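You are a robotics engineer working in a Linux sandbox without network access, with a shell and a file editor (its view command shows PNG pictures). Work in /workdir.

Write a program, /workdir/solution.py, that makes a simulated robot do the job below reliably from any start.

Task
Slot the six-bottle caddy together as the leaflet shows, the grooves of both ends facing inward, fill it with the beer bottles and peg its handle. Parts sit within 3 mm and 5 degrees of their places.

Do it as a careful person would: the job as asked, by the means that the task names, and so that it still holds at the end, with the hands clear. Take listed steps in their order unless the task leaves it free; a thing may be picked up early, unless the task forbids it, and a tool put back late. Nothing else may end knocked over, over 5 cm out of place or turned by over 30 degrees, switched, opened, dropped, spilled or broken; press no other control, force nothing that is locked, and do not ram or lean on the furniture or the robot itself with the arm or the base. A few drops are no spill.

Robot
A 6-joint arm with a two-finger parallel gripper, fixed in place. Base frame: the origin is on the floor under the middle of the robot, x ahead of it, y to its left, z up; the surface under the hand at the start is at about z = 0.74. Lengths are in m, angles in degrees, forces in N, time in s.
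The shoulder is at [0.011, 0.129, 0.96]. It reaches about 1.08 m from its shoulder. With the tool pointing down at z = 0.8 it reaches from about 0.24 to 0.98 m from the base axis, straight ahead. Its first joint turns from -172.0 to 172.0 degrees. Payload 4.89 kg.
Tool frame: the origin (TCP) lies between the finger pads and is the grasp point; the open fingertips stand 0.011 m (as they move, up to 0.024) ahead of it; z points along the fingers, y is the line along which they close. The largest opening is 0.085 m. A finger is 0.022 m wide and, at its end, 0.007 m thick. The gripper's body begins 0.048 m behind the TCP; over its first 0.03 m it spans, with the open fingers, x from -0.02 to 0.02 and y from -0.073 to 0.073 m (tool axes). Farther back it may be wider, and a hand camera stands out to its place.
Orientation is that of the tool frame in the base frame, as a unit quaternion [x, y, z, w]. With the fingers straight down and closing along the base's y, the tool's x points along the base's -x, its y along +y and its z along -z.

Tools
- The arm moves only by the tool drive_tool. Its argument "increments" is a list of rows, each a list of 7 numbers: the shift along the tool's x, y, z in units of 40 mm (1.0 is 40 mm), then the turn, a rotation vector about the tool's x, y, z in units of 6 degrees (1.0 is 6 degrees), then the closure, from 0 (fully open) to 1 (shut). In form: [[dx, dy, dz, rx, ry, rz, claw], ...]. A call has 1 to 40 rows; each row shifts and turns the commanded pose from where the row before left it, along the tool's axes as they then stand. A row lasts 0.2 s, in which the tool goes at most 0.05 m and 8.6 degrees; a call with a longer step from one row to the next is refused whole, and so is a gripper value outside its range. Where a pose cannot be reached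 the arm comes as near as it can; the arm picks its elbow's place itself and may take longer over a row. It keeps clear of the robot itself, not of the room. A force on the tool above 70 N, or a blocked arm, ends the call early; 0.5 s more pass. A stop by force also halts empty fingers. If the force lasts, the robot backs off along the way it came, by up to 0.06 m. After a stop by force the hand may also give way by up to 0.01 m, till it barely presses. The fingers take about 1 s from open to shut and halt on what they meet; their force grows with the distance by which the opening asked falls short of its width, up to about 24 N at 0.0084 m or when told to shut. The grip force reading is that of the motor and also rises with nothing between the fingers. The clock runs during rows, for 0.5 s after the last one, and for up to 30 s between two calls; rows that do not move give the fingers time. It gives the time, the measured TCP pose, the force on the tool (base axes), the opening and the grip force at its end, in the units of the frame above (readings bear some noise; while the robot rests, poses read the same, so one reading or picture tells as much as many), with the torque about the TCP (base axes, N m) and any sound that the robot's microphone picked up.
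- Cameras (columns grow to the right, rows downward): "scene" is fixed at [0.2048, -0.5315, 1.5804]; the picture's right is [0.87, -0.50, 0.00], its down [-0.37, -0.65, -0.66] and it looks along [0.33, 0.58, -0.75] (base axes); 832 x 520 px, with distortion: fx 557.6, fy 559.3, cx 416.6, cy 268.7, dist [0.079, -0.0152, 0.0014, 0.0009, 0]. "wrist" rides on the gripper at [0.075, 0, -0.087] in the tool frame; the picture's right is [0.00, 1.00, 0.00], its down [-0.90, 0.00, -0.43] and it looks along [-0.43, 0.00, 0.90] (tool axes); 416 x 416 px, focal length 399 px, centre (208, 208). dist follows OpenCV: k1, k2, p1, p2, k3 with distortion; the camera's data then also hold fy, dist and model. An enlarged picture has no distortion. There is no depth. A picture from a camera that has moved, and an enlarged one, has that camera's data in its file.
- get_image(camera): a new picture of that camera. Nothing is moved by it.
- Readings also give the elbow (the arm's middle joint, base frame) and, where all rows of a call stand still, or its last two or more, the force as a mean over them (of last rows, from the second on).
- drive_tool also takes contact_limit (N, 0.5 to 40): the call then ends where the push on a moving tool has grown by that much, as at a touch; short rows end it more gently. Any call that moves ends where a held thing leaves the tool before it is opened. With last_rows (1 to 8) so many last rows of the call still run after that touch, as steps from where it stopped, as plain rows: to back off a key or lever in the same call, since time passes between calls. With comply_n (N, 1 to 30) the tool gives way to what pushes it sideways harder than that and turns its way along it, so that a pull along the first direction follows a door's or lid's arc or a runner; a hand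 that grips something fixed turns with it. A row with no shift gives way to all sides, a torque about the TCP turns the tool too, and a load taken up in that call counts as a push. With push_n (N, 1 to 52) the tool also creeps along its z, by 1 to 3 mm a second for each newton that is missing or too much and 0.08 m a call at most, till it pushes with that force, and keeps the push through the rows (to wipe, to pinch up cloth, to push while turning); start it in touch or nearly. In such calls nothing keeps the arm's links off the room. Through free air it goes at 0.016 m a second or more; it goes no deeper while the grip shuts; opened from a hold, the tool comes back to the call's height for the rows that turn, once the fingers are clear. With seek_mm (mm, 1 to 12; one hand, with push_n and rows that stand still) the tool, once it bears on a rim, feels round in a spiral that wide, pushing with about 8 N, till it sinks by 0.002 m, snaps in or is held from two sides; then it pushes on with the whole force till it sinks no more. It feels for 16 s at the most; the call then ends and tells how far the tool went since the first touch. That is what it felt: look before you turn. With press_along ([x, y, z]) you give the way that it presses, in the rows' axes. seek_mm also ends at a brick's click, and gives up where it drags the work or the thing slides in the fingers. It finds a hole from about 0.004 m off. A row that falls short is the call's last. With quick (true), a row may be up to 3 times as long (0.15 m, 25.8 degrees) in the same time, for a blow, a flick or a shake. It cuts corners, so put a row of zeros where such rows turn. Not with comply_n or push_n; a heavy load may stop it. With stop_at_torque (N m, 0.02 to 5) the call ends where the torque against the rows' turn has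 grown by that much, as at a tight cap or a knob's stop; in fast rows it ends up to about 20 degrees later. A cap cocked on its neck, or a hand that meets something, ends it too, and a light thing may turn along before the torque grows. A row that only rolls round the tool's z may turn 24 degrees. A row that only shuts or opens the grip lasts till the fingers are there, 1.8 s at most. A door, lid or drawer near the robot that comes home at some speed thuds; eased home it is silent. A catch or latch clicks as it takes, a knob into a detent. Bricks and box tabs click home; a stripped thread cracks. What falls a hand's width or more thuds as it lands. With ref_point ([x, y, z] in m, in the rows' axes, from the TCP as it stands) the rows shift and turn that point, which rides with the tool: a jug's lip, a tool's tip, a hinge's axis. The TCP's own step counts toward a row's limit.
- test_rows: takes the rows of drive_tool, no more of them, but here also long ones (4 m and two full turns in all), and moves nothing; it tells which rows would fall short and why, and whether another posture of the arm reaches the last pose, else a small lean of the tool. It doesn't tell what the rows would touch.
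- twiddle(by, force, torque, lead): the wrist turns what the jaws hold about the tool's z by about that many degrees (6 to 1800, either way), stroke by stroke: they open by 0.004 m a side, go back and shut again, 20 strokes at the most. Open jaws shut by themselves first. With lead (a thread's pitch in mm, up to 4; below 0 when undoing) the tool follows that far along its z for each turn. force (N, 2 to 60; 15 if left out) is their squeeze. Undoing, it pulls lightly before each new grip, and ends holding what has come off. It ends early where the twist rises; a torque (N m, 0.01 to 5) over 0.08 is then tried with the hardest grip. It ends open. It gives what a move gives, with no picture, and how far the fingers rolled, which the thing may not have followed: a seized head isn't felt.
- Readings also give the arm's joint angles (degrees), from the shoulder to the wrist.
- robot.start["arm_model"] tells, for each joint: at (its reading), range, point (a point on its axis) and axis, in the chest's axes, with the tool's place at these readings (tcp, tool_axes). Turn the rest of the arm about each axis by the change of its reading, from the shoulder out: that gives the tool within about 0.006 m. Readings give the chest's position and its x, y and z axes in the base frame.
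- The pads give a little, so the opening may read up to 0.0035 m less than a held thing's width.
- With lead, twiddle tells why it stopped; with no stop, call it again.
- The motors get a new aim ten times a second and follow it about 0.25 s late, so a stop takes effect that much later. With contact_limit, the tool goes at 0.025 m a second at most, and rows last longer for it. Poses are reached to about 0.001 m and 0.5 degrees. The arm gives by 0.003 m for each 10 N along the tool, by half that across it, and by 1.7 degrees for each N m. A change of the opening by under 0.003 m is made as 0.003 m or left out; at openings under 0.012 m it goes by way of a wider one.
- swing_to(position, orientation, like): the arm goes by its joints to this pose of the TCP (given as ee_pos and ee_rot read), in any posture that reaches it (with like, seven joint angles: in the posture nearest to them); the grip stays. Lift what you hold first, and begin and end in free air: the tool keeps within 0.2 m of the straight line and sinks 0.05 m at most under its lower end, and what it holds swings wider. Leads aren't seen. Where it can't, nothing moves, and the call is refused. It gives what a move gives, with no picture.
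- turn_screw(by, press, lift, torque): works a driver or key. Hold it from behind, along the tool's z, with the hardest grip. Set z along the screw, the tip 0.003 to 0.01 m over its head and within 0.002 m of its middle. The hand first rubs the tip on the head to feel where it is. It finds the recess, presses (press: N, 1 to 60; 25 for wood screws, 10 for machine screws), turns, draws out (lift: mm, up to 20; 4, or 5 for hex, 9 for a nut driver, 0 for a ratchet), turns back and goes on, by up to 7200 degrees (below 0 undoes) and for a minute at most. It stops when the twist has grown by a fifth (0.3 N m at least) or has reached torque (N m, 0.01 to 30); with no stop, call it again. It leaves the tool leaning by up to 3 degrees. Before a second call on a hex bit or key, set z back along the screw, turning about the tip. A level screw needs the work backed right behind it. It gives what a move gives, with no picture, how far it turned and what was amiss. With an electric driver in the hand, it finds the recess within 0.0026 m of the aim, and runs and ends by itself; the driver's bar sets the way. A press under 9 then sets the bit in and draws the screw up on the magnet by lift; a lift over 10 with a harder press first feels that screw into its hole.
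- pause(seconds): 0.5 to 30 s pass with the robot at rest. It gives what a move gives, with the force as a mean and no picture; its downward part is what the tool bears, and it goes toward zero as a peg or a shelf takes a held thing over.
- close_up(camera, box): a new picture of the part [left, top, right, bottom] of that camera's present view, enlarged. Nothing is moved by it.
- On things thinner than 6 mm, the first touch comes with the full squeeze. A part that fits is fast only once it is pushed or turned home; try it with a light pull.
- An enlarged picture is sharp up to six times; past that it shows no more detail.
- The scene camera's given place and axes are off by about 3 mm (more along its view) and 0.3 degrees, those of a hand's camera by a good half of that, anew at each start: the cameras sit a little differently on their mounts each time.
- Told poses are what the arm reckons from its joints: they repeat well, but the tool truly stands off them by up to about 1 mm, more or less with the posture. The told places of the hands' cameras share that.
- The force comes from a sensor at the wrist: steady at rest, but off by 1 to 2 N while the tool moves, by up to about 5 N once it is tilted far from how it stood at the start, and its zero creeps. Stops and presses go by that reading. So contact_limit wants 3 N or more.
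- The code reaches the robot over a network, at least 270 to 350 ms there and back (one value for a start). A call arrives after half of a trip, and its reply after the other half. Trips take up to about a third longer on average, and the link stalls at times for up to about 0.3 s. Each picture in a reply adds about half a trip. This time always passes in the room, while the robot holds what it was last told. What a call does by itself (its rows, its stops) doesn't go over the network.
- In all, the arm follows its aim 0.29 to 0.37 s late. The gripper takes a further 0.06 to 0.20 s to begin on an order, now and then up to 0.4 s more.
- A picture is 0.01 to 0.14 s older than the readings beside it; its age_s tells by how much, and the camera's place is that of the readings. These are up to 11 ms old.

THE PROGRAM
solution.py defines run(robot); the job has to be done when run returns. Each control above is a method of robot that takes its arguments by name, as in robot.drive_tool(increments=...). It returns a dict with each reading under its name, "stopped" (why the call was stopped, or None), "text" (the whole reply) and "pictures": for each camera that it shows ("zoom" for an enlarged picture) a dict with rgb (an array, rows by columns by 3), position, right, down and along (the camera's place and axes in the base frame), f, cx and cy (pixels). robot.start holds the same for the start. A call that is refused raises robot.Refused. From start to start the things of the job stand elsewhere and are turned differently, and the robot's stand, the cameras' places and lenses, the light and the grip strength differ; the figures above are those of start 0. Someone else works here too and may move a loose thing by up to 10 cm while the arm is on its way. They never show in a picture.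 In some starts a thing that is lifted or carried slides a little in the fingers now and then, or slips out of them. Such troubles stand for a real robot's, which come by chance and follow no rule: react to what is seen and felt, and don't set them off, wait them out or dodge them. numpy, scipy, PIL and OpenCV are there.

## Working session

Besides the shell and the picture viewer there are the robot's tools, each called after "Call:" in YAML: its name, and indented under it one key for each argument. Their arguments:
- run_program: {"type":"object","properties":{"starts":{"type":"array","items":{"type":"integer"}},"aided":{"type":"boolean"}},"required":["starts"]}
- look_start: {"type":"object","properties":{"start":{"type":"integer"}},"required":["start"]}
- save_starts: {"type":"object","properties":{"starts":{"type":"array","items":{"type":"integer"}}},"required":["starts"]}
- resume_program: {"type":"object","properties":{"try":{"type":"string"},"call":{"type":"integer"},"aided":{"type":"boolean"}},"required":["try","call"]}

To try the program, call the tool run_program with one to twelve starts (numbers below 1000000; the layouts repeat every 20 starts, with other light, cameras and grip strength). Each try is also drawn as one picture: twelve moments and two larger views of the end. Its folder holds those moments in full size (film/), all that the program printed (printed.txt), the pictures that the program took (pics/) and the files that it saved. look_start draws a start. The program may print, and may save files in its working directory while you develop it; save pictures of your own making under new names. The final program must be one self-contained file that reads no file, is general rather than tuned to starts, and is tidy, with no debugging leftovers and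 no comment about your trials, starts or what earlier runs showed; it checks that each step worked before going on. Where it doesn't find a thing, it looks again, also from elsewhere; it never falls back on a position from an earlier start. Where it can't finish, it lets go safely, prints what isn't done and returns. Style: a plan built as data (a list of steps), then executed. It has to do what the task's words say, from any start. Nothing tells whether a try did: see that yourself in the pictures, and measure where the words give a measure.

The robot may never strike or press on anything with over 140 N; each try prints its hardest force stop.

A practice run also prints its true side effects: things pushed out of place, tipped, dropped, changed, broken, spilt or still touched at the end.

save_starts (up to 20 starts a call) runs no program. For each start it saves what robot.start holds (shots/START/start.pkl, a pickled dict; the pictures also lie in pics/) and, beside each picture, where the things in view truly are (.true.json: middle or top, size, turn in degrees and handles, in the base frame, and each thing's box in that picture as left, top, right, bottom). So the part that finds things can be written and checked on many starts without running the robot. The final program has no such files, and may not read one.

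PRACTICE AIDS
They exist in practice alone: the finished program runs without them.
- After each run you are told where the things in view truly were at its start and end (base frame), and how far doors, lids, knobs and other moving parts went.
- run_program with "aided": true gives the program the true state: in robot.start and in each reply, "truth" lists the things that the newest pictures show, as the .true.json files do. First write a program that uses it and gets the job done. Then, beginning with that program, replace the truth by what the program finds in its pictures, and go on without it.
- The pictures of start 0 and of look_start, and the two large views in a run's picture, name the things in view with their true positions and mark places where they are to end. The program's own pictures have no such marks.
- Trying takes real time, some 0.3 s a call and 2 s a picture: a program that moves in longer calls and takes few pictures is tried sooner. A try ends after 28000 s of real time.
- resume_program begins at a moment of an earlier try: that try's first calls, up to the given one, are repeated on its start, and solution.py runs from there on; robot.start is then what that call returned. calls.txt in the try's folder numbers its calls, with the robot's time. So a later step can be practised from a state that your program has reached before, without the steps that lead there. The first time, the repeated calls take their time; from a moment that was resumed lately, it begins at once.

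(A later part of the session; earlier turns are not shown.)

```bash
cd /workdir && cat src/g2_job.py | head -420
```

```text
# ---------------------------------------------------------------- fitting a part

DOWNWARD, FORWARD = np.array([0.0, 0.0, -1.0]), np.array([1.0, 0.0, 0.0])
STANDOFF, LEAD_IN, HOVER, FREE = 45.0, 17.0, 5.0, np.inf
AFLOAT = pose(z=1.1)  # lifts the handle from the bottom of the holes to their middle


class Guesses:
    """Where an opening may truly be, as shifts and turns of the seat, narrowed down by tries that missed."""

    def __init__(self, tips, way, play):
        rng = np.random.default_rng(0)
        scatter = rng.normal(size=(600, 4)) * rng.choice([0.45, 0.9], size=(600, 1))
        scatter[0] = 0
        scale = np.where(np.isfinite(play), np.clip(np.array(play) / 0.55, 1, 3), 0)
        self.tips, self.play = tips, play
        self.offsets = np.column_stack([scatter[:, :3] * scale, scatter[:, 3:] * 0.2 * way])
        self.places = np.array([apply(motion(v), tips) for v in self.offsets])
        self.weights = np.ones(len(scatter))

    def fits(self, place, tips=slice(None)):
        return np.all(np.abs(self.places - place)[:, tips] < self.play, axis=(1, 2))

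    def best(self):
        if np.all(self.weights == 1):
            return np.eye(4)
        return motion(self.offsets[np.argmax([self.weights @ self.fits(place) for place in self.places])])

    def missed(self, T, blamed):
        place = apply(T, self.tips)
        self.weights = self.weights * np.where(self.fits(place), 0.2, np.where(self.fits(place, blamed), 0.4, 0.99))


class Fitting:
    """Brings the held part along a straight way to its seat on a base; left is how far it still has to go."""

    def __init__(self, site, base, seat, way, start=None):
        self.site, self.arm, self.base, self.seat, self.way = site, site.arm, base, seat, way
        self.part, self.felt = site.load[0], np.eye(4)
        self.start = self.left() if start is None else start

    def goal(self, left=0.0):
        return along(self.base.pose @ self.seat @ self.felt, *(-self.way * left))

    def direction(self):
        return self.goal()[:3, :3] @ self.way

    def miss(self, left=0.0):
        """Where each leading corner of the part is from its place, in the seat's axes."""
        tips = self.part.kind.tips
        return apply(inverse(self.goal(left)) @ self.arm.pose @ self.site.load[1], tips) - tips

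    def left(self):
        return -self.miss().mean(0) @ self.way

    def sight(self):
        self.site.sight(self.site.floor, *([] if self.base is self.site.floor else [(self.base, AT_REST)]))

    def back_out(self, left):
        if self.left() < left - 1:
            self.site.shift(self.direction() * (self.left() - left), 3)

    def align(self, left, play):
        """Brings the part in line with its seat, that far short of it.

        The arm leaves out small steps and lands a little off its aim, anew each time. So each
        correction goes by way of a larger step, and later ones only nudge the aim.
        """
        arm, tips, shifts, turns = self.arm, self.part.kind.tips, 0, 0
        for attempt in range(12):
            allowed = np.clip(0.35 * np.array(play), 0.18, 1.0) * (1.3 + 0.1 * attempt)
            miss, place = self.miss(left), arm.pose @ self.site.load[1]
            tilt = vector(inverse(self.goal()) @ place)[3:]
            twisted = np.abs(tilt).max() > 0.45 or np.any(np.abs(miss - miss.mean(0)) > 0.8 * allowed)
            if not twisted and np.all(np.abs(miss) <= allowed):
                return
            turns += twisted
            change = -np.r_[miss.mean(0) / (1 + shifts), tilt * twisted / np.clip(turns, 1, 3)]
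            shifts = min(shifts + 1, 2) if np.linalg.norm(miss.mean(0)) < 2 else 0
            pivot = self.goal()
            pivot[:3, 3] = apply(place, tips).mean(0)
            detour = np.r_[1.3 * (self.way == 0) - 2 * self.way, self.way * twisted]
            tool, aside = (about_frame(pivot, change + extra) @ arm.pose for extra in (0, detour))
            self.site.check(arm.drive(between(arm.pose, aside, 4, 1.5) + [aside, tool, tool]))
            if twisted:
                arm.look(apply(place, tips))

    def feel(self, level, give):
        """Steps past an edge that is met that far from the seat; gives the corners that bear on it, if any."""
        arm, direction = self.arm, self.direction()
        force, torque = arm.force, arm.torque
        marks = np.arange(level - 3, max(level - 10 - give, 0), -1.5 if give else -6)
        for step in -np.diff([self.left(), *marks]):
            self.site.shift(direction * step, 5)
            twist = (arm.torque - torque) @ arm.pose[:3, 1] * (len(self.part.kind.tips) > 1)
            if (force - arm.force) @ direction > 2.5 or abs(twist) > 0.1:
                levers = apply(self.part.pose, self.part.kind.tips) - arm.pose[:3, 3]
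                blamed = np.flatnonzero(np.cross(direction, levers) @ arm.pose[:3, 1] * twist > 0)
                return list(blamed if len(blamed) else range(len(levers)))
        return []

    def slide_in(self, level):
        """Slides the part round on the edge that it bears on; tells whether it sank past it."""
        way = self.direction() @ self.arm.pose[:3, :3]
        self.site.check(self.arm.drive([self.arm.pose] * 2, push_n=8, seek_mm=3, press_along=[*map(float, way)]))
        log('  seek', self.left(), self.miss(), self.arm.reply['text'][:500])
        return self.left() < level / 3

    def thread(self, level, play, give=0, sliding=False):
        """Gets the part past an edge that it meets that far from its seat and that leaves it this play.

        The edge may give way by so much; on a flat one the part can be slid about.
        """
        guesses = Guesses(self.part.kind.tips, self.way, play)
        if self.left() > level + LEAD_IN + 3:
            self.advance(level + HOVER, slack=12)
            if self.left() > level + HOVER + 2.5:
                lower = shifted(self.part.pose, self.direction() * (self.left() - level))
                self.site.gripped = inverse(self.arm.pose) @ lower
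                self.site.shift(self.direction() * -HOVER, 3)
        for _ in range(9):
            self.sight()
            self.felt = guesses.best()
            self.align(level + HOVER, play)
            tried = inverse(self.base.pose @ self.seat) @ self.part.pose
            blamed = self.feel(level, give)
            if not blamed or sliding and self.slide_in(level):
                return
            guesses.missed(tried, blamed)
            self.back_out(level + HOVER)
        raise Trouble(f"the {self.part.kind.name} does not go in")

    def advance(self, left, past=0.0, limit=4.0, slack=3.0):
        """Moves the part straight on till it is that far from its seat, or up to past farther till it meets something.

        After a touch it goes on as long as it gets farther with a light push; it may end short by the slack.
        """
        before, force = np.inf, self.arm.force
        while left + 2.5 < self.left() < before - 1.5 or past and before == np.inf:
            start, before, slow = self.arm.pose, self.left(), max(left, 3)
            marks = np.r_[np.linspace(before, slow, int(max(before - slow, 0) / 4) + 2)[1:],
                          np.arange(slow - 1.5, left - past - 0.1, -1.5)]
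            path = [shifted(start, self.direction() * (before - mark)) for mark in marks if mark < before]
            self.site.check(self.arm.drive(path, contact_limit=limit))
            if (force - self.arm.force) @ self.direction() > limit:
                break
        if self.left() > left + slack:
            raise Trouble(f"the {self.part.kind.name} caught on its way")


def withdrawn(T, way, left):
    """The pose from which a part still has that far to go to T: straight down, or along its own way."""
    return shifted(T, -left * (way if way is DOWNWARD else T[:3, :3] @ way))


def centred(hold, planned):
    """The hold once the pads have centred the part and turned it parallel to them."""
    change = vector(hold @ inverse(planned))
    return motion(change * [1, 0, 1, 0, 1, 0]) @ planned


class Job(Site):
    """The kinds of step that the plan is made of."""

    fitting = None

    def stances(self, part, poses, grip, way, lefts, clearance=0.8):
        """Those poses of a part at which the hand fits, and along the way that leads to them; the roomiest first."""
        kind, found = part.kind, []
        for T in poses:
            tools = [withdrawn(T, way, left) @ grip for left in np.linspace(*lefts, 6)]
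            coming = [along(tools[0], z=-share * STANDOFF) for share in (0, 0.5, 1)]
            if self.load or all(map(handy, tools + coming)):
                gap = min(self.room.gaps(coming, kind.opening(grip), but=[part], most=8).min(),
                          self.room.gaps(tools, kind.width(grip), but=[part], most=8).min())
                if gap > clearance:
                    found.append((abs(roll(tools[0])) / 60 - gap, T))
        return [T for _, T in sorted(found, key=first)]

    def choose(self, parts, grips, seats, way, lefts):
        """One of the parts, put in the pose to think of it in, and a grip for which every move is possible."""
        kind = parts[0].kind
        for clearance, grip, part in product((0.8, -1), grips, parts):
            starts = self.stances(part, kind.turned(part.pose), grip, DOWNWARD, (0, kind.lift), clearance)[:2]
            ends = self.stances(part, seats, grip, way, lefts, clearance)[:2] if starts else ()
            for start, end in product(starts, ends):
                out = [T @ grip for T in kind.way_out(start)]
                if self.room.gaps(out, kind.width(grip), but=[part]).min() > clearance and self.room.route(
                        out[-1], withdrawn(end, way, lefts[1]) @ grip, kind.width(grip), (part, inverse(grip))):
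                    part.pose = start
                    return part, grip
        raise Awkward(f"no way to bring the {kind.name} to its place", parts[0])

    def take(self, part, grip, sigmas=FLAT):
        """Looks at the part from close by and shuts the fingers on it."""
        arm, kind = self.arm, part.kind

        def look():
            fit = fit_pose([arm.look()], kind.shape, part.pose, sigmas, self.room.bodies(part, *self.trays))
            if fit.support() < 0.5:
                raise Missing(f"the {kind.name} is not where it was", part)
            part.pose = fit.pose

        if abs(arm.width - kind.opening(grip)) > 3:
            arm.grip(kind.opening(grip))
        self.go(along(part.pose @ grip, z=-STANDOFF))
        if part.base in self.trays:
            self.sight(part.base)
        look()
        if arm.move(part.pose @ grip, 5, contact_limit=6) and arm.move(part.pose @ grip, 3, contact_limit=6):
            raise Missing(f"the fingers met something at the {kind.name}", part)
        look()
        arm.grip(0)
        if abs(arm.width - kind.width(grip)) > 3.5:
            part.misses += (part.pose,)
            raise Missing(f"the fingers missed the {kind.name}", part)
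        self.gripped = centred(inverse(arm.pose) @ part.pose, inverse(grip))
        self.load = part, self.gripped

    def pick(self, part, grip):
        """Takes a part and draws it out of its tray."""
        self.take(part, grip)
        part.base = None
        tool = inverse(self.gripped)
        self.check(self.arm.drive([T @ tool for T in part.kind.way_out(self.arm.pose @ self.gripped)]))

    def let_go(self):
        (part, hold), self.load, self.fitting, self.backdrop = self.load, None, None, None
        self.arm.grip(part.kind.opening(inverse(hold)))
        self.arm.move(along(self.arm.pose, z=-STANDOFF), 8)

    def show(self, hover):
        """Holds the part up over that tool pose, turned broadside to the scene camera, and measures the hold.

        A picture of that place without the part, the backdrop, later tells the part's edges from all others.
        """
        (part, hold), eye = self.load, np.array(self.arm.scene["position"]) * 1000
        caddy = np.concatenate([apply(thing.pose, thing.shape.skin) for thing in (self.floor, *self.built())])
        rise = max(caddy[:, 2].max() + 20 - apply(hover @ hold, part.shape.skin)[:, 2].min(), 10)
        tool = raised(hover, hover[2, 3] + rise)
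        middle = pose(*apply(tool @ hold, part.shape.skin).mean(0))
        poses = {turn: about_frame(middle, [0, 0, 0, 0, 0, turn]) @ tool for turn in range(-80, 81, 20)}
        if not self.backdrop:
            sweep = [apply(T @ hold, part.shape.skin) for T in (hover, *poses.values())]
            self.backdrop = self.arm.look_from_afar(np.concatenate([caddy, *sweep]))

        def worth(turn):
            T = poses[turn]
            seen = 1 - hidden(apply(T @ hold, part.shape.skin), eye, robot_bodies(T, self.arm.width), 0).mean()
            facing = 1 if part.kind.is_round() else abs(T[:3, 1] @ unit((eye - middle[:3, 3]) * [1, 1, 0]))
            return seen * min(facing, 0.75) - abs(turn) / 600

        if next(self.tour((poses[turn] for turn in sorted(poses, key=worth, reverse=True)), 5), None) is not None:
            self.sight(self.floor, broadside=True)

    def bring(self, kind, base, seats, way, lefts):
        """Takes a part, unless one is held, and brings it to where its way into one of the seats begins."""
        if not self.load:
            parts = sorted(self.spare(kind), key=lambda part: (part.base is not None, -np.linalg.norm(part.pose[:2, 3])))
            self.pick(*self.choose(parts, kind.grips, [base.pose @ seat for seat in seats], way, lefts))
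        part, hold = self.load
        ends = self.stances(part, [base.pose @ seat for seat in seats], inverse(hold), way, lefts, -6)
        if not ends:
            raise Trouble(f"no room for the hand at the place of the {kind.name}")
        fitting = Fitting(self, base, inverse(base.pose) @ ends[0], way, lefts[1])
        self.show(fitting.goal(fitting.start) @ inverse(hold))
        self.go(fitting.goal(fitting.start) @ inverse(self.load[1]))
        self.fitting = fitting
        return fitting

    def lower(self, kind, base, seats, gates):
        """Lowers a part of that kind to one of the seats, past the gates: (distance from the seat, play) pairs."""
        fitting = self.bring(kind, base, seats, DOWNWARD, (0, gates[0][0] + LEAD_IN))
        for gate in gates:
            fitting.thread(*gate)
        fitting.advance(0, 8, kind.push, kind.slack)
        part, seat = fitting.part, base.pose @ fitting.seat
        self.let_go()
        part.pose = seat @ pose(*np.clip((inverse(seat) @ part.pose)[:2, 3], -1, 1))
        part.base, part.seat = self.floor, inverse(self.floor.pose) @ seat
        self.make_sure(part)

    def make_sure(self, part):
        """Checks that a part that was let go sits in its place."""
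        seen = self.sight(self.floor, (part, AT_REST))[0] > 0.4
        if not seen and (finding := self.examine(part, [part.pose], (AT_REST, AT_REST)))[0] > 0.5:
            seen, part.pose = True, finding[1]
        miss = vector(inverse(self.floor.pose @ part.seat) @ part.pose)
        log('  placed', miss, 'floor', vector(self.floor.pose))
        good = seen and np.linalg.norm(miss[:3]) < 3 and np.linalg.norm(miss[3:]) < 5
        part.base = self.floor if good else None
        if not good:
            text = f"the {part.kind.name} does not sit in its place"
            raise Trouble(text) if seen else Missing(text, part)

    def place(self, kind, seat, gates):
        self.lower(kind, self.floor, kind.turned(seat), gates)

    def holes(self, T):
        """Where the holes of both ends are along a handle at T, the rear one first."""
        return np.sort([apply(inverse(T) @ end.pose, [0, 0, HOLE_Z])[0] for end in self.built(ENDS)])

    def start_handle(self, gate):
        """Pushes the handle through one end until it balances there; the end leans along with it."""
        seats = HANDLES.turned(pose(z=HOLE_Z + HANDLE_HEIGHT / 2) @ AFLOAT)
        fitting = self.bring(HANDLES, self.floor, seats, FORWARD, (END_X, gate[0] + LEAD_IN))
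        fitting.thread(*gate)
        fitting.advance(END_X, limit=5)
        self.ends_lean = True
        for _ in range(4):
            fitting.sight()
            short = self.holes(fitting.part.pose)[0]
            if short < 1.5:
                break
            self.shift(fitting.direction() * short, 3, contact_limit=4)
        self.let_go()
        fitting.part.base, fitting.part.seat = self.floor, fitting.seat @ inverse(AFLOAT)

    def find_handle(self, handle):
        """Measures the ends and the handle from several sides; it may have tipped in its hole and moved with that end."""
        seat = self.floor.pose @ handle.seat
        level, hole = along(seat, x=(inverse(seat) @ handle.pose)[0, 3]), along(seat, -END_X, 0, -HANDLE_HEIGHT / 2)
        views = self.all_round(np.concatenate([apply(T, HANDLE.skin) for T in (level, seat)]), 380, 3)
        self.lean(self.built(ENDS), views)
        fit = likeliest(views, HANDLE, level, (22, 1, 0, 0, 9, 1), (2, 0.7, 1, 0.5, 1, 1), self.room.bodies(handle), hole)
        log('  handle', [v.n for v in views], vector(inverse(seat) @ fit.pose), fit.agreed / (fit.shown + 3), self.holes(seat) - about(END_X))
        if fit.support() < 0.5:
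            raise Missing("the handle is not where it was", self.floor)
        handle.pose = shifted(fit.pose, UP * (hole - fit.pose @ inverse(level) @ hole)[2, 3])

    def retake(self, handle):
        """Takes the handle between the ends."""
        seat = self.floor.pose @ handle.seat
        for grip in SECOND_HOLDS:
            if self.stances(handle, [seat], grip, FORWARD, (0, END_X)) and self.stances(handle, [handle.pose], grip, DOWNWARD, (0, 0)):
                self.go(along(handle.pose @ grip, z=-STANDOFF))
                self.sight(self.floor)
                return self.take(handle, grip, (2, 0.5, 0.1, 0, 0.1, 0.5))
        raise Trouble("no room for the hand on the handle")

    def straighten(self, fitting):
        """Stands the ends upright, which lean along with the handle and stay so on the slats that they shift.

        The handle bears on the end that leans more and draws it back, and then lifts off both.
        """
        for _ in range(5):
            fitting.sight()
            leans = self.holes(fitting.goal()) - about(END_X)
            log('  holes', leans, fitting.miss())
            fitting.align(0, (2, 2, 2))
            if np.abs(leans).max() < 2.5:
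                return
            k, home = np.abs(leans).argmax(), self.arm.pose
            side, ahead = 2 * k - 1, fitting.direction() * leans[k]
            bearing = about_frame(along(fitting.goal(), x=-side * END_X), [0, 0, 0, 0, 0.9 * side, 0]) @ home
            path = between(home, shifted(home, ahead), 4) + [shifted(bearing, ahead)] * 2
            path += between(path[-1], bearing, 3) + [bearing]
            self.check(self.arm.drive(path + [shifted(home, UP * z) for z in np.repeat([0, 1.2, 2.4, 0], 3)]))

    def finish_handle(self, gate):
        """Pushes the handle on through the other end."""
        handle, = self.built(HANDLES)
        self.find_handle(handle)
        self.retake(handle)
        fitting = self.fitting = Fitting(self, self.floor, handle.seat @ AFLOAT, FORWARD)
        fitting.sight()
        if fitting.left() > gate[0] - 12:
            fitting.align(fitting.left(), (FREE, 1.5, 1.5))
            fitting.thread(*gate)
        fitting.advance(0, limit=5)
        self.straighten(Fitting(self, self.floor, handle.seat, FORWARD))
        self.let_go()
        self.find_handle(handle)
        self.sight(self.floor, (handle, (2, 0.5, 0.3, 0.2, 0.2, 0.2)))
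        seat = self.floor.pose @ handle.seat
        log('  holes', self.holes(seat) - about(END_X), vector(inverse(seat) @ handle.pose))
        if np.abs(self.holes(seat) - about(END_X)).max() > 4.5 or np.linalg.norm((handle.pose - seat)[:3, 3]) > 2.3:
            raise Trouble("the handle and the ends do not sit in their places")

    def peg(self, outward, gate):
        """Sets a peg in the handle's hole at the far or the near end."""
        handle, = self.built(HANDLES)
        side = np.sign(handle.pose[:3, 0] @ self.floor.pose[:3, 0]) * outward
        seats = [pose(side * PEG_X, 0, 28, 90 * (1 + side) + yaw) for yaw in range(-75, 76, 25)]
        self.lower(PEGS, handle, seats, [gate])

    def perches(self, part):
        """Poses in which a lying part is easy to take: a peg on its tray's free middle, a board across two caps."""
        kind = part.kind
        if kind is PEGS:
            middle = apply(part.home[0].pose, [-1, 80, 7.5])
            return [T for yaw in (0, 40, -40, 80, -80) for T in kind.turned(pose(*middle, yaw) @ LYING @ pose(z=20))]
        (_, thickness, height), caps = kind.widths, [bottle.pose[:3, 3] for bottle in self.spare(BOTTLES)]
        span, turns = (130, (0,)) if kind.shape is SLAT else (110, (0, -15, 15))
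        pairs = [pose(*(a + b) / 2, np.degrees(np.arctan2(*(b - a)[1::-1])) + turn)
                 for a, b, turn in product(caps, caps, turns) if 60 < np.linalg.norm(b - a) < span]
        poses = [along(pair, 28 * (kind.shape is SLAT), -height / 2, thickness / 2) @ ON_FACE for pair in pairs]
        return [T for grip in kind.grips for T in self.stances(part, poses, grip, DOWNWARD, (0, kind.lift), 2)]

    def perch(self, part):
        """Moves a part that lies awkwardly to a perch; tells whether a side hold on it was possible."""
        kind, rests = part.kind, self.perches(part) if part.kind.side_holds and part.pose[2, 2] < 0.5 else ()
        try:
            self.pick(*self.choose([part], kind.side_holds, rests, DOWNWARD, (0, LEAD_IN)))
        except Awkward:
            return False
        hold = self.load[1]
        for rest in self.stances(part, rests, inverse(hold), DOWNWARD, (0, LEAD_IN), -6)[:1]:
            self.go(shifted(rest, UP * LEAD_IN) @ inverse(hold))
        self.shift(DOWNWARD * (LEAD_IN - 1), 2, contact_limit=4)
        self.let_go()
        return True

    def drag(self, board):
        """Draws a lying board away from what it lies against, under the shut fingers; tells whether it could."""
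        points, across = apply(board.pose, board.shape.skin), board.pose[:3, 2]
        if ON_FACE is not board.kind.fallen[0] or abs(across[2]) > 0.2:
            return False
        way = max((across, -across), key=lambda way: self.room.gap(points + 20 * way + 10 * UP, board))
        top = np.r_[points.mean(0)[:2], points[:, 2].max() + fingertip(0) + 10] + 4 * way
```

```bash
cd /workdir && sed -n 420,500p src/g2_job.py; cat src/g1_site.py
```

```text
        top = np.r_[points.mean(0)[:2], points[:, 2].max() + fingertip(0) + 10] + 4 * way
        self.arm.grip(0)
        for _ in self.tour((tool_pose(top, heading(board.pose) + turn) for turn in (90, -90)), 0):
            self.shift(DOWNWARD * 14, 2, contact_limit=4)
            self.shift(20 * way, 3, push_n=6)
            self.shift(UP * STANDOFF)
            board.pose = shifted(board.pose, 20 * way)
            return True
        return False

    def make_room(self, part):
        """Stands the short dividers aside, on which the long one may have fallen; tells whether it moved any.

        They are pushed askew and hard to see then, so wide fingers take them by their outer ends.
        """
        arm, (tray, _) = self.arm, part.home
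        shorts = [thing for thing in self.members(tray) if thing.kind is SHORT and part.kind is LONG]
        for short in shorts:
            holds = grips(np.sign(short.home[1][1, 3]) * 47, 12, (0,), (0, 180))
            tool = min((tray.pose @ short.home[1] @ hold for hold in holds), key=lambda T: abs(roll(T)))
            arm.grip(36)
            self.go(along(tool, z=-STANDOFF))
            if not arm.move(tool, 5, contact_limit=4):
                arm.grip(0)
            if abs(arm.width - SHORT.widths[1]) < 3.5:
                self.load, short.base = (short, inverse(tool) @ tray.pose @ short.home[1]), None
                self.shift(UP * 20, 4)
                self.shift(tray.pose[:3, 0] * 105)
                self.shift(DOWNWARD * 20, 2, contact_limit=4)
                self.let_go()
            else:
                self.recover(None)
        return not all(short.base for short in shorts)

    def regain(self, part):
        while not self.find_part(part):
            if not self.make_room(part):
                raise Lost(f"the {part.kind.name} was not found again")

    def recover(self, trouble):
        """Gets clear, back along the way in, and looks for what went missing."""
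        arm, fitting, self.fitting = self.arm, self.fitting, None
        if self.load and self.load[0].base is self.floor:
            if fitting and fitting.left() < fitting.start - 4:
                self.shift(fitting.direction() * -3, 3)
                self.shift(fitting.direction() * (fitting.left() - fitting.start), 3, contact_limit=5)
            self.let_go()
        elif self.load and fitting:
            fitting.back_out(fitting.start)
        elif not self.load:
            arm.grip(max(arm.width + 12, 30) if arm.asked == 0 else arm.asked)
            if self.room.gaps([arm.pose], arm.width)[0] < 10:
                arm.move(along(arm.pose, z=-STANDOFF), 5, contact_limit=10)
        if isinstance(trouble, Missing) and trouble.thing is self.floor:
            before = self.floor.pose
            self.find_group(self.floor)
            self.least_support -= 0.1 * (travel(FLOOR, before, self.floor.pose) < 8)
        elif isinstance(trouble, Missing) and trouble.thing.base is not self.floor:
            self.regain(trouble.thing)
        elif isinstance(trouble, Awkward) and not self.perch(trouble.thing):
            if not (self.make_room(trouble.thing) or self.drag(trouble.thing)):
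                raise Lost(f"the {trouble.thing.kind.name} can't be taken as it lies")
            self.regain(trouble.thing)

    def withdraw(self):
        """Sets down what is still held, where it came from, and takes the hand clear."""
        if self.load and self.load[0].base is None:
            part, hold = self.load
            tray, seat = part.home
            for _ in self.tour((along(T, z=part.kind.lift + 10) @ inverse(hold) for T in part.kind.turned(tray.pose @ seat)), 0):
                self.shift(DOWNWARD * (part.kind.lift + 12), 2, contact_limit=4)
                break
            else:
                return
        if self.load:
            self.let_go()
        self.park()


# ---------------------------------------------------------------- moving and seeing

class Trouble(Exception):
    """A step did not work out."""

    def __init__(self, text, thing=None):
        super().__init__(text)
        self.thing = thing


class Missing(Trouble):
    """A thing is not where it was last known to be."""


class Lost(Trouble):
    """A part can't be found or taken, whatever is tried."""


class Awkward(Trouble):
    """No grip on a part, as it lies, takes it to its place."""


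# How far a fit may move a thing: three shifts and three turns.
AT_REST, ASKEW = (1.5, 1.5, 0.3, 0.1, 0.1, 0.5), (3, 3, 2, 3, 3, 3)
IN_HAND, SLID = (0.7, 0.8, 0.4, 0.2, 0.6, 0.2), (1.5, 0.8, 3, 0.2, 2, 0.2)
LEANING = (0.3, 0.3, 0.1, 0.1, 0.7, 0.2)
GROUP, SCENE = (1.5, 1.5, 0.7, 0.08, 0.08, 1), (1.5, 1.5, 1.5, 0.12, 0.12, 0.12)
SIDES = ((0, 0), (60, 0), (-60, 0), (0, -25), (120, 0), (-120, 0), (45, 20), (-45, 20), (0, 25))
NOTHING = 0.0, None


def vantage(target, distance, yaw, lean=0.0):
    """The tool pose that has the target a little above the middle of the hand camera's picture."""
    T = tool_pose([0, 0, 0], yaw, lean)
    camera = T @ MOUNT
    return shifted(T, target - unit(camera[:3, 2] - 0.15 * camera[:3, 1]) * distance - camera[:3, 3])


def core(points):
    return (points + points.mean(0)) / 2


class Site:
    """The arm, what it holds and what it knows of the table."""

    def __init__(self, robot):
        self.arm, self.room = Arm(robot), Room()
        self.floor, self.trays, self.rise = None, [], 0.0
        self.load, self.gripped, self.backdrop = None, None, None
        self.surveys, self.ends_lean, self.least_support = 0, False, 0.6

    def members(self, base):
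        return [thing for thing in self.room.things if thing.base is base]

    def built(self, *kinds):
        return [thing for thing in self.members(self.floor) if thing.kind in kinds or not kinds]

    def spare(self, kind):
        return [thing for thing in self.room.things if thing.kind is kind and thing.base is not self.floor]

    def group(self, base, *but):
        """The floor or a tray with the parts that are firm on it, as one shape, and everything else."""
        wobbly = (BOTTLES,) if base is self.floor else (ENDS, PEGS)
        firm = [base] + [thing for thing in self.members(base) if thing not in but and thing.kind not in wobbly]
        shape = assembly((thing.shape, inverse(base.pose) @ thing.pose) for thing in firm)
        return shape, self.room.bodies(*but, *firm)

    def move_group(self, base, T):
        change = T @ inverse(base.pose)
        for thing in (base, *self.members(base)):
            thing.pose = change @ thing.pose

    def level(self, base):
        return (FLOOR_Z if base is self.floor else TRAY_Z) + self.rise

    def check(self, stopped):
        """Passes on why a move stopped, unless the part has gone from the fingers."""
        if self.load:
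            part, hold = self.load
            part.pose = self.arm.pose @ hold
            if self.arm.width < part.kind.width(inverse(hold)) / 2:
                self.load, self.backdrop = None, None
                raise Missing(f"the {part.kind.name} slipped out of the fingers", part)
        return stopped

    def go(self, goal):
        path = self.room.route(self.arm.pose, goal, self.arm.width, self.load)
        if path is None:
            raise Trouble("no clear way for the hand")
        if self.check(self.arm.drive(path)):
            raise Trouble("the hand met something on its way")

    def shift(self, offset, step=10.0, **options):
        return self.check(self.arm.shift(offset, step, **options))

    def tour(self, goals, clearance=20):
        """Takes the hand to each of those poses that it can get to."""
        for T in goals:
            if handy(T) and self.room.gaps([T], self.arm.width, self.load)[0] > clearance and \
                    self.room.route(self.arm.pose, T, self.arm.width, self.load):
                self.go(T)
                yield T

    def visit(self, target, distance, sides):
        return self.tour(vantage(target, distance, *side) for side in sides)

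    def all_round(self, points, distance, count):
        """Enlarged pictures of the points from that many sides."""
        middle = points.mean(0)
        stops = islice(self.visit(middle, distance, SIDES[1:]), count)
        return [self.arm.look(middle + 1.1 * (points - middle), 160) for _ in stops]

    def park(self):
        """Takes the hand up and out of the scene camera's way."""
        self.go(tool_pose([380, -np.sign(self.arm.scene["position"][1]) * 250, 1150]))

    def survey(self):
        """Finds the floor and both trays with what they hold; each new survey looks from elsewhere."""
        arm, self.room, self.trays = self.arm, Room(), []
        x, aside = 430 + 45 * (self.surveys % 4), 70 * (-1) ** self.surveys * (self.surveys > 0)
        self.surveys += 1
        stops = sorted((-280, 90, 460), reverse=bool(arm.pose[1, 3] > 90))
        views = [arm.look() for _ in self.tour(tool_pose([x, y + aside, 1190]) for y in stops)]

        def find(shape, z, turn, what):
            fit = spot(views, shape, [pose(z=z, yaw=a) for a in range(0, turn, 4)], (400, 950), (-550, 700), 5)[0]
            if fit.support() < 0.3:
                raise Trouble(f"{what} was not found")
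            return fit.pose

        floor = find(FLOOR, FLOOR_Z, 180, "the caddy's floor")
        self.floor = self.room.add(FLOOR, floor @ pose(yaw=0 if floor[:3, 0] @ (floor[:3, 3] - BASE) > 0 else 180))
        self.room.add(LEAFLET, pose(*floor[:2, 3], TABLE_Z))
        for contents in (BOARD_TRAY, BOTTLE_TRAY):
            whole = assembly([(TRAY, np.eye(4)), *((kind.shape, seat) for kind, seat in contents)])
            tray = self.room.add(TRAY, find(whole, TRAY_Z, 360, "a tray"))
            for kind, seat in contents:
                self.room.add(kind.shape, tray.pose @ seat, kind, (tray, seat), tray)
            self.trays.append(tray)
        self.calibrate()
        views = [self.find_group(tray) for tray in self.trays]
        if None in views:
            raise Trouble("a tray has moved")
        self.tell_slats(views[0])

    def tell_slats(self, view):
        """Two slats are clearly redder than the others."""
        def redness(slat):
            points = apply(slat.pose, corners(np.linspace(-80, 80, 9), [0], 0))
            red, green, blue = np.median(view.sample(view.project(points)[None])[0], axis=0)
            return red / (green + blue)

        slats = sorted(self.spare(MAPLE), key=redness)
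        if redness(slats[-2]) < redness(slats[-3]) + 0.08:
            raise Trouble("the red slats were not found")
        slats[-1].kind = slats[-2].kind = RED

    def calibrate(self):
        """Finds how both cameras truly sit, from the floor seen from several sides."""
        arm, floor = self.arm, self.floor.pose
        others = self.room.bodies(self.floor)
        sides = ((340, 0, -25), (430, 60, 18), (450, 100, 0), (220, 100, 0), (220, 0, 0), (220, -100, 0),
                 (450, -100, 0), (430, -60, 18))
        views = [arm.look(apply(floor, FLOOR.skin)) for _ in self.tour(vantage(floor[:3, 3], *side) for side in sides)]

        def seen_by(view):
            return lambda v: view.camera @ inverse(view.told @ motion(v[6:])) @ floor @ motion(v[:6])

        fit = adjust([(view, FLOOR, seen_by(view)) for view in views], others,
                     (5, 5, 0.3, 0.05, 0.05, 3, 2, 2, 2, 0.25, 0.25, 0.25), (11, *WIDE))
        if len(views) < 3 or min(map(fit.support, range(len(views)))) < 0.4:
            raise Trouble("the caddy's floor has moved")
        arm.hand_fix, floor = motion(fit.values[6:]), floor @ motion(fit.values[:6])
        self.floor.pose, self.rise = floor, floor[2, 3] - FLOOR_Z
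        self.park()
        arm.scene_fix = np.eye(4)
        view = arm.look_from_afar(apply(floor, FLOOR.skin * 1.2))
        guess, = search([view], FLOOR, [shifted(floor, -floor[:3, 3] * [1, 1, 0])], about(25, floor[0, 3]),
                        about(25, floor[1, 3]), 2, 1)
        fit = fit_pose([view], FLOOR, guess, (3, 3, 3, 0.2, 0.2, 0.3), others)
        if fit.support() < 0.3:
            raise Trouble("the caddy's floor has moved")
        arm.scene_fix = floor @ inverse(fit.pose)

    def views(self, *things):
        """A picture from the hand and one from afar that shows those things, framed like the backdrop if there is one."""
        near = self.arm.look()
        self.check(None)
        points = np.concatenate([apply(thing.pose, thing.shape.skin) for thing in things])
        return near, self.arm.look_from_afar(self.backdrop.subject if self.backdrop else points)

    def sight(self, base, *loose, broadside=False):
        """Measures a group, the loose (thing, sigmas) and the held part against each other with both cameras.

        Tells for each loose thing how well it was seen.
        """
        loose = list(loose) + ([(self.load[0], IN_HAND)] if self.load else [])
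        ends = [thing for thing in self.members(base) if thing.kind is ENDS]
        views = self.views(base, *ends, *(thing for thing, _ in loose))
        ends = ends if base is self.floor and self.ends_lean else []
        self.lean(ends, views)
        loose = [(end, LEANING) for end in ends] + loose
        supports = self.match(base, loose, *views)
        if self.backdrop and self.new_hold(*views, broadside):
            supports = self.match(base, loose, *views)
        return supports[len(ends):]

    def lean(self, ends, views):
        """Measures how far each of those ends leans in its mortise, if the views show it well."""
        for end in ends:
            upright = self.floor.pose @ end.seat
            fit = likeliest(views, END, upright, (1, 1, 1, 0, 3, 0), (1, 1, 1, 0, 1, 0), self.room.bodies(end))
            if fit.support() > 0.6 and fit.shown.sum() > 40:
                end.pose = upright @ motion(vector(inverse(upright) @ fit.pose) * [0, 0, 0, 0, 1, 0])

    def match(self, base, loose, near, far):
        """The fit behind sight; it also sets the far view's camera right."""
        things = [thing for thing, _ in loose]
        shape, others = self.group(base, *things)
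        origin = pose(*base.pose[:2, 3], self.level(base), heading(base.pose))

        def group(v):
            return origin @ motion(v[6:12])

        def placer(k, thing):
            if self.load and thing is self.load[0]:
                pads, held = self.arm.pads(), self.arm.pose @ self.gripped
                return lambda v: about_frame(pads, v[k:k + 6]) @ held
            rest = inverse(base.pose) @ thing.pose
            return lambda v: group(v) @ about_frame(levelled(rest), v[k:k + 6]) @ rest

        def from_afar(place):
            return lambda v: about_frame(origin, v[:6]) @ place(v)

        shapes = [shape] + [thing.shape for thing in things]
        places = [group] + [placer(12 + 6 * k, thing) for k, thing in enumerate(things)]
        fars = [far] * len(things) + [far.since(self.backdrop)]
        sightings = [sighting for shape, place, view in zip(shapes, places, fars)
                     for sighting in ((near, shape, place), (view, shape, from_afar(place)))]
        sigmas = np.concatenate([SCENE, GROUP, *(s for _, s in loose)])
        fit = adjust(sightings, others, sigmas, NEAR)
        if min(fit.support(0), fit.support(1)) < 0.75:
            wider = adjust(sightings, others, sigmas, (12, *WIDE))
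            if (wider.agreed - fit.agreed)[:2].sum() > 0.15 * fit.shown[:2].sum() + 8:
                fit = wider
        caddy = slice(2 + 2 * sum(sigmas is LEANING for _, sigmas in loose))
        if base is self.floor and fit.support(caddy) < self.least_support:
            raise Missing("the caddy is not where it was", base)
        poses = [place(fit.values) for place in places]
        if fit.support(slice(2)) > 0.4:
            self.move_group(base, poses[0])
        for thing, T in zip(things, poses[1:]):
            thing.pose = T
        if self.load:
            self.load = things[-1], inverse(self.arm.pose) @ poses[-1]
        far.camera = inverse(about_frame(origin, fit.values[:6])) @ far.camera
        return [fit.support(slice(2 * k, 2 * k + 2)) for k in range(1, len(shapes))]

    def new_hold(self, near, far, broadside):
        """Looks for a hold that fits the views better, as after a slide in the fingers; tells whether it took one."""
        part, pads = self.load[0], self.arm.pads()
        views, others = (near, far.since(self.backdrop)), self.room.bodies(part)
        now = fit_pose(views, part.shape, part.pose, IN_HAND, others, NEAR[-1:], pads)

        def gain(fit):
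            """How many more edge points agree than it takes to be sure; the far view tells most."""
            needed = min(8 + 0.08 * now.shown[1], 3 * travel(part.shape, fit.pose, now.pose) - 7 if broadside else np.inf)
            near_gain, far_gain = (fit.agreed - fit.shown - now.agreed + now.shown)[0], fit.agreed[1] - now.agreed[1]
            return far_gain + near_gain - max(needed, 0) if fit.support(1) > 0.5 and (broadside or far_gain > 10) else -1

        spans = (60 if broadside and not part.kind.is_round() else 4, 0, 20, 0, 20, 0)
        best = max(scour(views, part.shape, part.pose, spans, SLID, others, pads), key=gain)
        if gain(best) > 0 or broadside:
            self.gripped = inverse(self.arm.pose) @ (best if gain(best) > 0 else now).pose
        return gain(best) > 0

    def find_group(self, base):
        """Looks for the caddy or a tray round its last place, from one side after another; gives the view that shows it."""
        shape, others = self.group(base)
        stances = [pose(z=self.level(base), yaw=heading(base.pose) + turn) for turn in range(-44, 45, 4)]
        for _ in self.visit(base.pose[:3, 3], 520, SIDES):
            views = [self.arm.look(), self.arm.look_from_afar(apply(base.pose, circle(300, 50, 8)))]
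            fit = spot(views, shape, stances, *(about(140, v) for v in base.pose[:2, 3]), 4, others)[0]
            if fit.support() > 0.5:
                self.move_group(base, fit.pose)
                return views[0]
        return None

    def find_part(self, part):
        """Whether a part is found again; the more places show nothing better, the less it takes to be sure."""
        best = NOTHING
        for count, (share, T) in enumerate(self.findings(part)):
            doubt = 0.2 * sum(travel(part.shape, T, missed) < 30 for missed in part.misses) if share else 0
            best = max(best, (share - doubt, T), key=first)
            if best[0] > max(0.75 - 0.07 * count, 0.55):
                part.pose, part.base = best[1], None
                return True
        return False

    def findings(self, part):
        """What is seen of a part where it was last and in its tray, then round these places, and then farther off."""
        (tray, seat), last, kind = part.home, part.pose, part.kind
        part.pose = tray.pose @ seat
        self.find_group(tray)
        places = [last] * (part.base is not tray) + [tray.pose @ seat]
        for T in (T for T in places if self.room.gap(apply(T, part.shape.skin), part) < 20):
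            if kind.is_round() or T[2, 2] < 0.9:
                yield self.examine(part, [T], ((4, 4, 4, 8, 8, 4), ASKEW))
                continue
            foot = along(T, z=kind.tips[0, 2])
            leaning = [about_frame(foot, [0, 0, 6, lean, 0, 0]) @ T for lean in (-48, -32, -16, 16, 32, 48)]
            guesses = [along(T, x, 0, 8) for x in (0, -25, 25, -50, 50)] + leaning * (kind is LONG)
            yield self.examine(part, guesses, ((14, 5, 10, 8, 10, 2), ASKEW))
        if kind.shape is SLAT:
            yield self.examine(part, places[-1:], ((2, 1, 0, 4, 0, 0), (1.5, 1, 0.5, 3, 0.3, 0.5)), sunk=True)
        ring = circle(200, 0, 8) + (tray.pose if part.base is tray else last)[:3, 3]
        spots = [T[:3, 3] for T in places] + sorted(ring, key=lambda place: np.linalg.norm(place - last[:3, 3]))
        ranges = [((4, 4, 0, 0, 0, 8), FLAT)] + [((4, 4, 8, 8, 8, 4), ASKEW)] * (kind is not PEGS)
        for sides, (x, y, _) in product((SIDES, SIDES[5::-1]), spots):
            for _ in islice(self.visit(np.array([x, y, TABLE_Z]), 400 if kind is PEGS else 500, sides), 1):
                for T in self.strays(part, x, y):
                    reversed_ = about_frame(pose(*apply(T, part.shape.skin).mean(0)), [0, 0, 0, 0, 0, 180]) @ T
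                    yield self.examine(part, [T, reversed_][:1 + (T[2, 2] < 0.5)], *ranges)
            yield NOTHING

    def strays(self, part, x, y):
        """The likeliest poses of a part that may lie round that place; pegs are told by their colour."""
        near, others = self.arm.look(), self.room.bodies(part, *self.trays)
        levels = [TABLE_Z, TRAY_Z] + [TRAY_Z + SLAT_RISE] * (part.kind is ENDS)
        stances = [shifted(T, UP * (z + self.rise)) for T in part.kind.rests() for z in levels]

        def possible(T):
            points = apply(T, part.shape.skin)
            middle = points.mean(0, keepdims=True)
            in_caddy = np.all(np.abs(apply(inverse(self.floor.pose), middle)[0, :2]) < (123, 85))
            unseen = part.kind is PEGS and hidden(middle, near.camera[:3, 3], [*others, *near.blockers], 0)[0]
            rests = self.room.gap(points, part) < 4.5 and self.room.gap(core(points), part) > 0
            return rests and not in_caddy and not unseen

        if part.kind is PEGS:
            return spot_reddish(near, PEG, stances, possible)
        views = near, self.arm.look_from_afar(circle(260, TRAY_Z, 8) + [x, y, 0])
        fits = spot(views, part.shape, stances, about(150, x), about(150, y), 3, others, 10, possible)
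        found = sorted(((evidence(views, part.shape, fit.pose, others), fit.pose) for fit in fits), key=first, reverse=True)
        log('  strays', [v.n for v in views], *[(vector(T)[:3].round(), float(round(e, 2))) for e, T in found[:4]])
        return apart(part.shape, [T for share, T in found if share > 0.47], 10, 2)

    def examine(self, part, guesses, *ranges, sunk=False):
        """How plainly the part shows from close by, from several sides, at the best pose round the guesses; and that pose.

        A range holds spans and sigmas; a later one counts only if the earlier ones show too little.
        Trays hide only a part that is taken to be sunk in one.
        """
        points, best = np.concatenate([apply(T, part.shape.skin) for T in guesses]), NOTHING
        away = 240 + np.ptp(part.shape.skin, axis=0).max() * 0.6
        views = self.all_round(points, away, 2 if part.kind is PEGS else 3)
        others = self.room.bodies(part, *(() if sunk else self.trays))
        for spans, sigmas in ranges:
            if len(views) > 1 and best[0] < 0.75:
                fit = max((likeliest(views, part.shape, T, spans, sigmas, others) for T in guesses), key=Fit.merit)
                share = evidence(views, part.shape, fit.pose, others)
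                if part.kind is PEGS:
                    share = fit.support() > 0.55 and all(overlap(v, reddish(v, away), PEG, fit.pose) > 0.45 for v in views)
                log('  confirm', [v.n for v in views], vector(fit.pose), fit.agreed / (fit.shown + 3), '%.2f' % evidence(views, part.shape, fit.pose, others))
                skin, belied = apply(fit.pose, part.shape.skin), np.any(fit.agreed < 0.5 * fit.shown - 3)
                clear = self.room.gap(core(skin), part, *self.trays) > -1 and skin[:, 2].min() > TABLE_Z + self.rise - 4
                if clear and (sunk or not belied):
                    best = max(best, (share, fit.pose), key=first)
        return best
```

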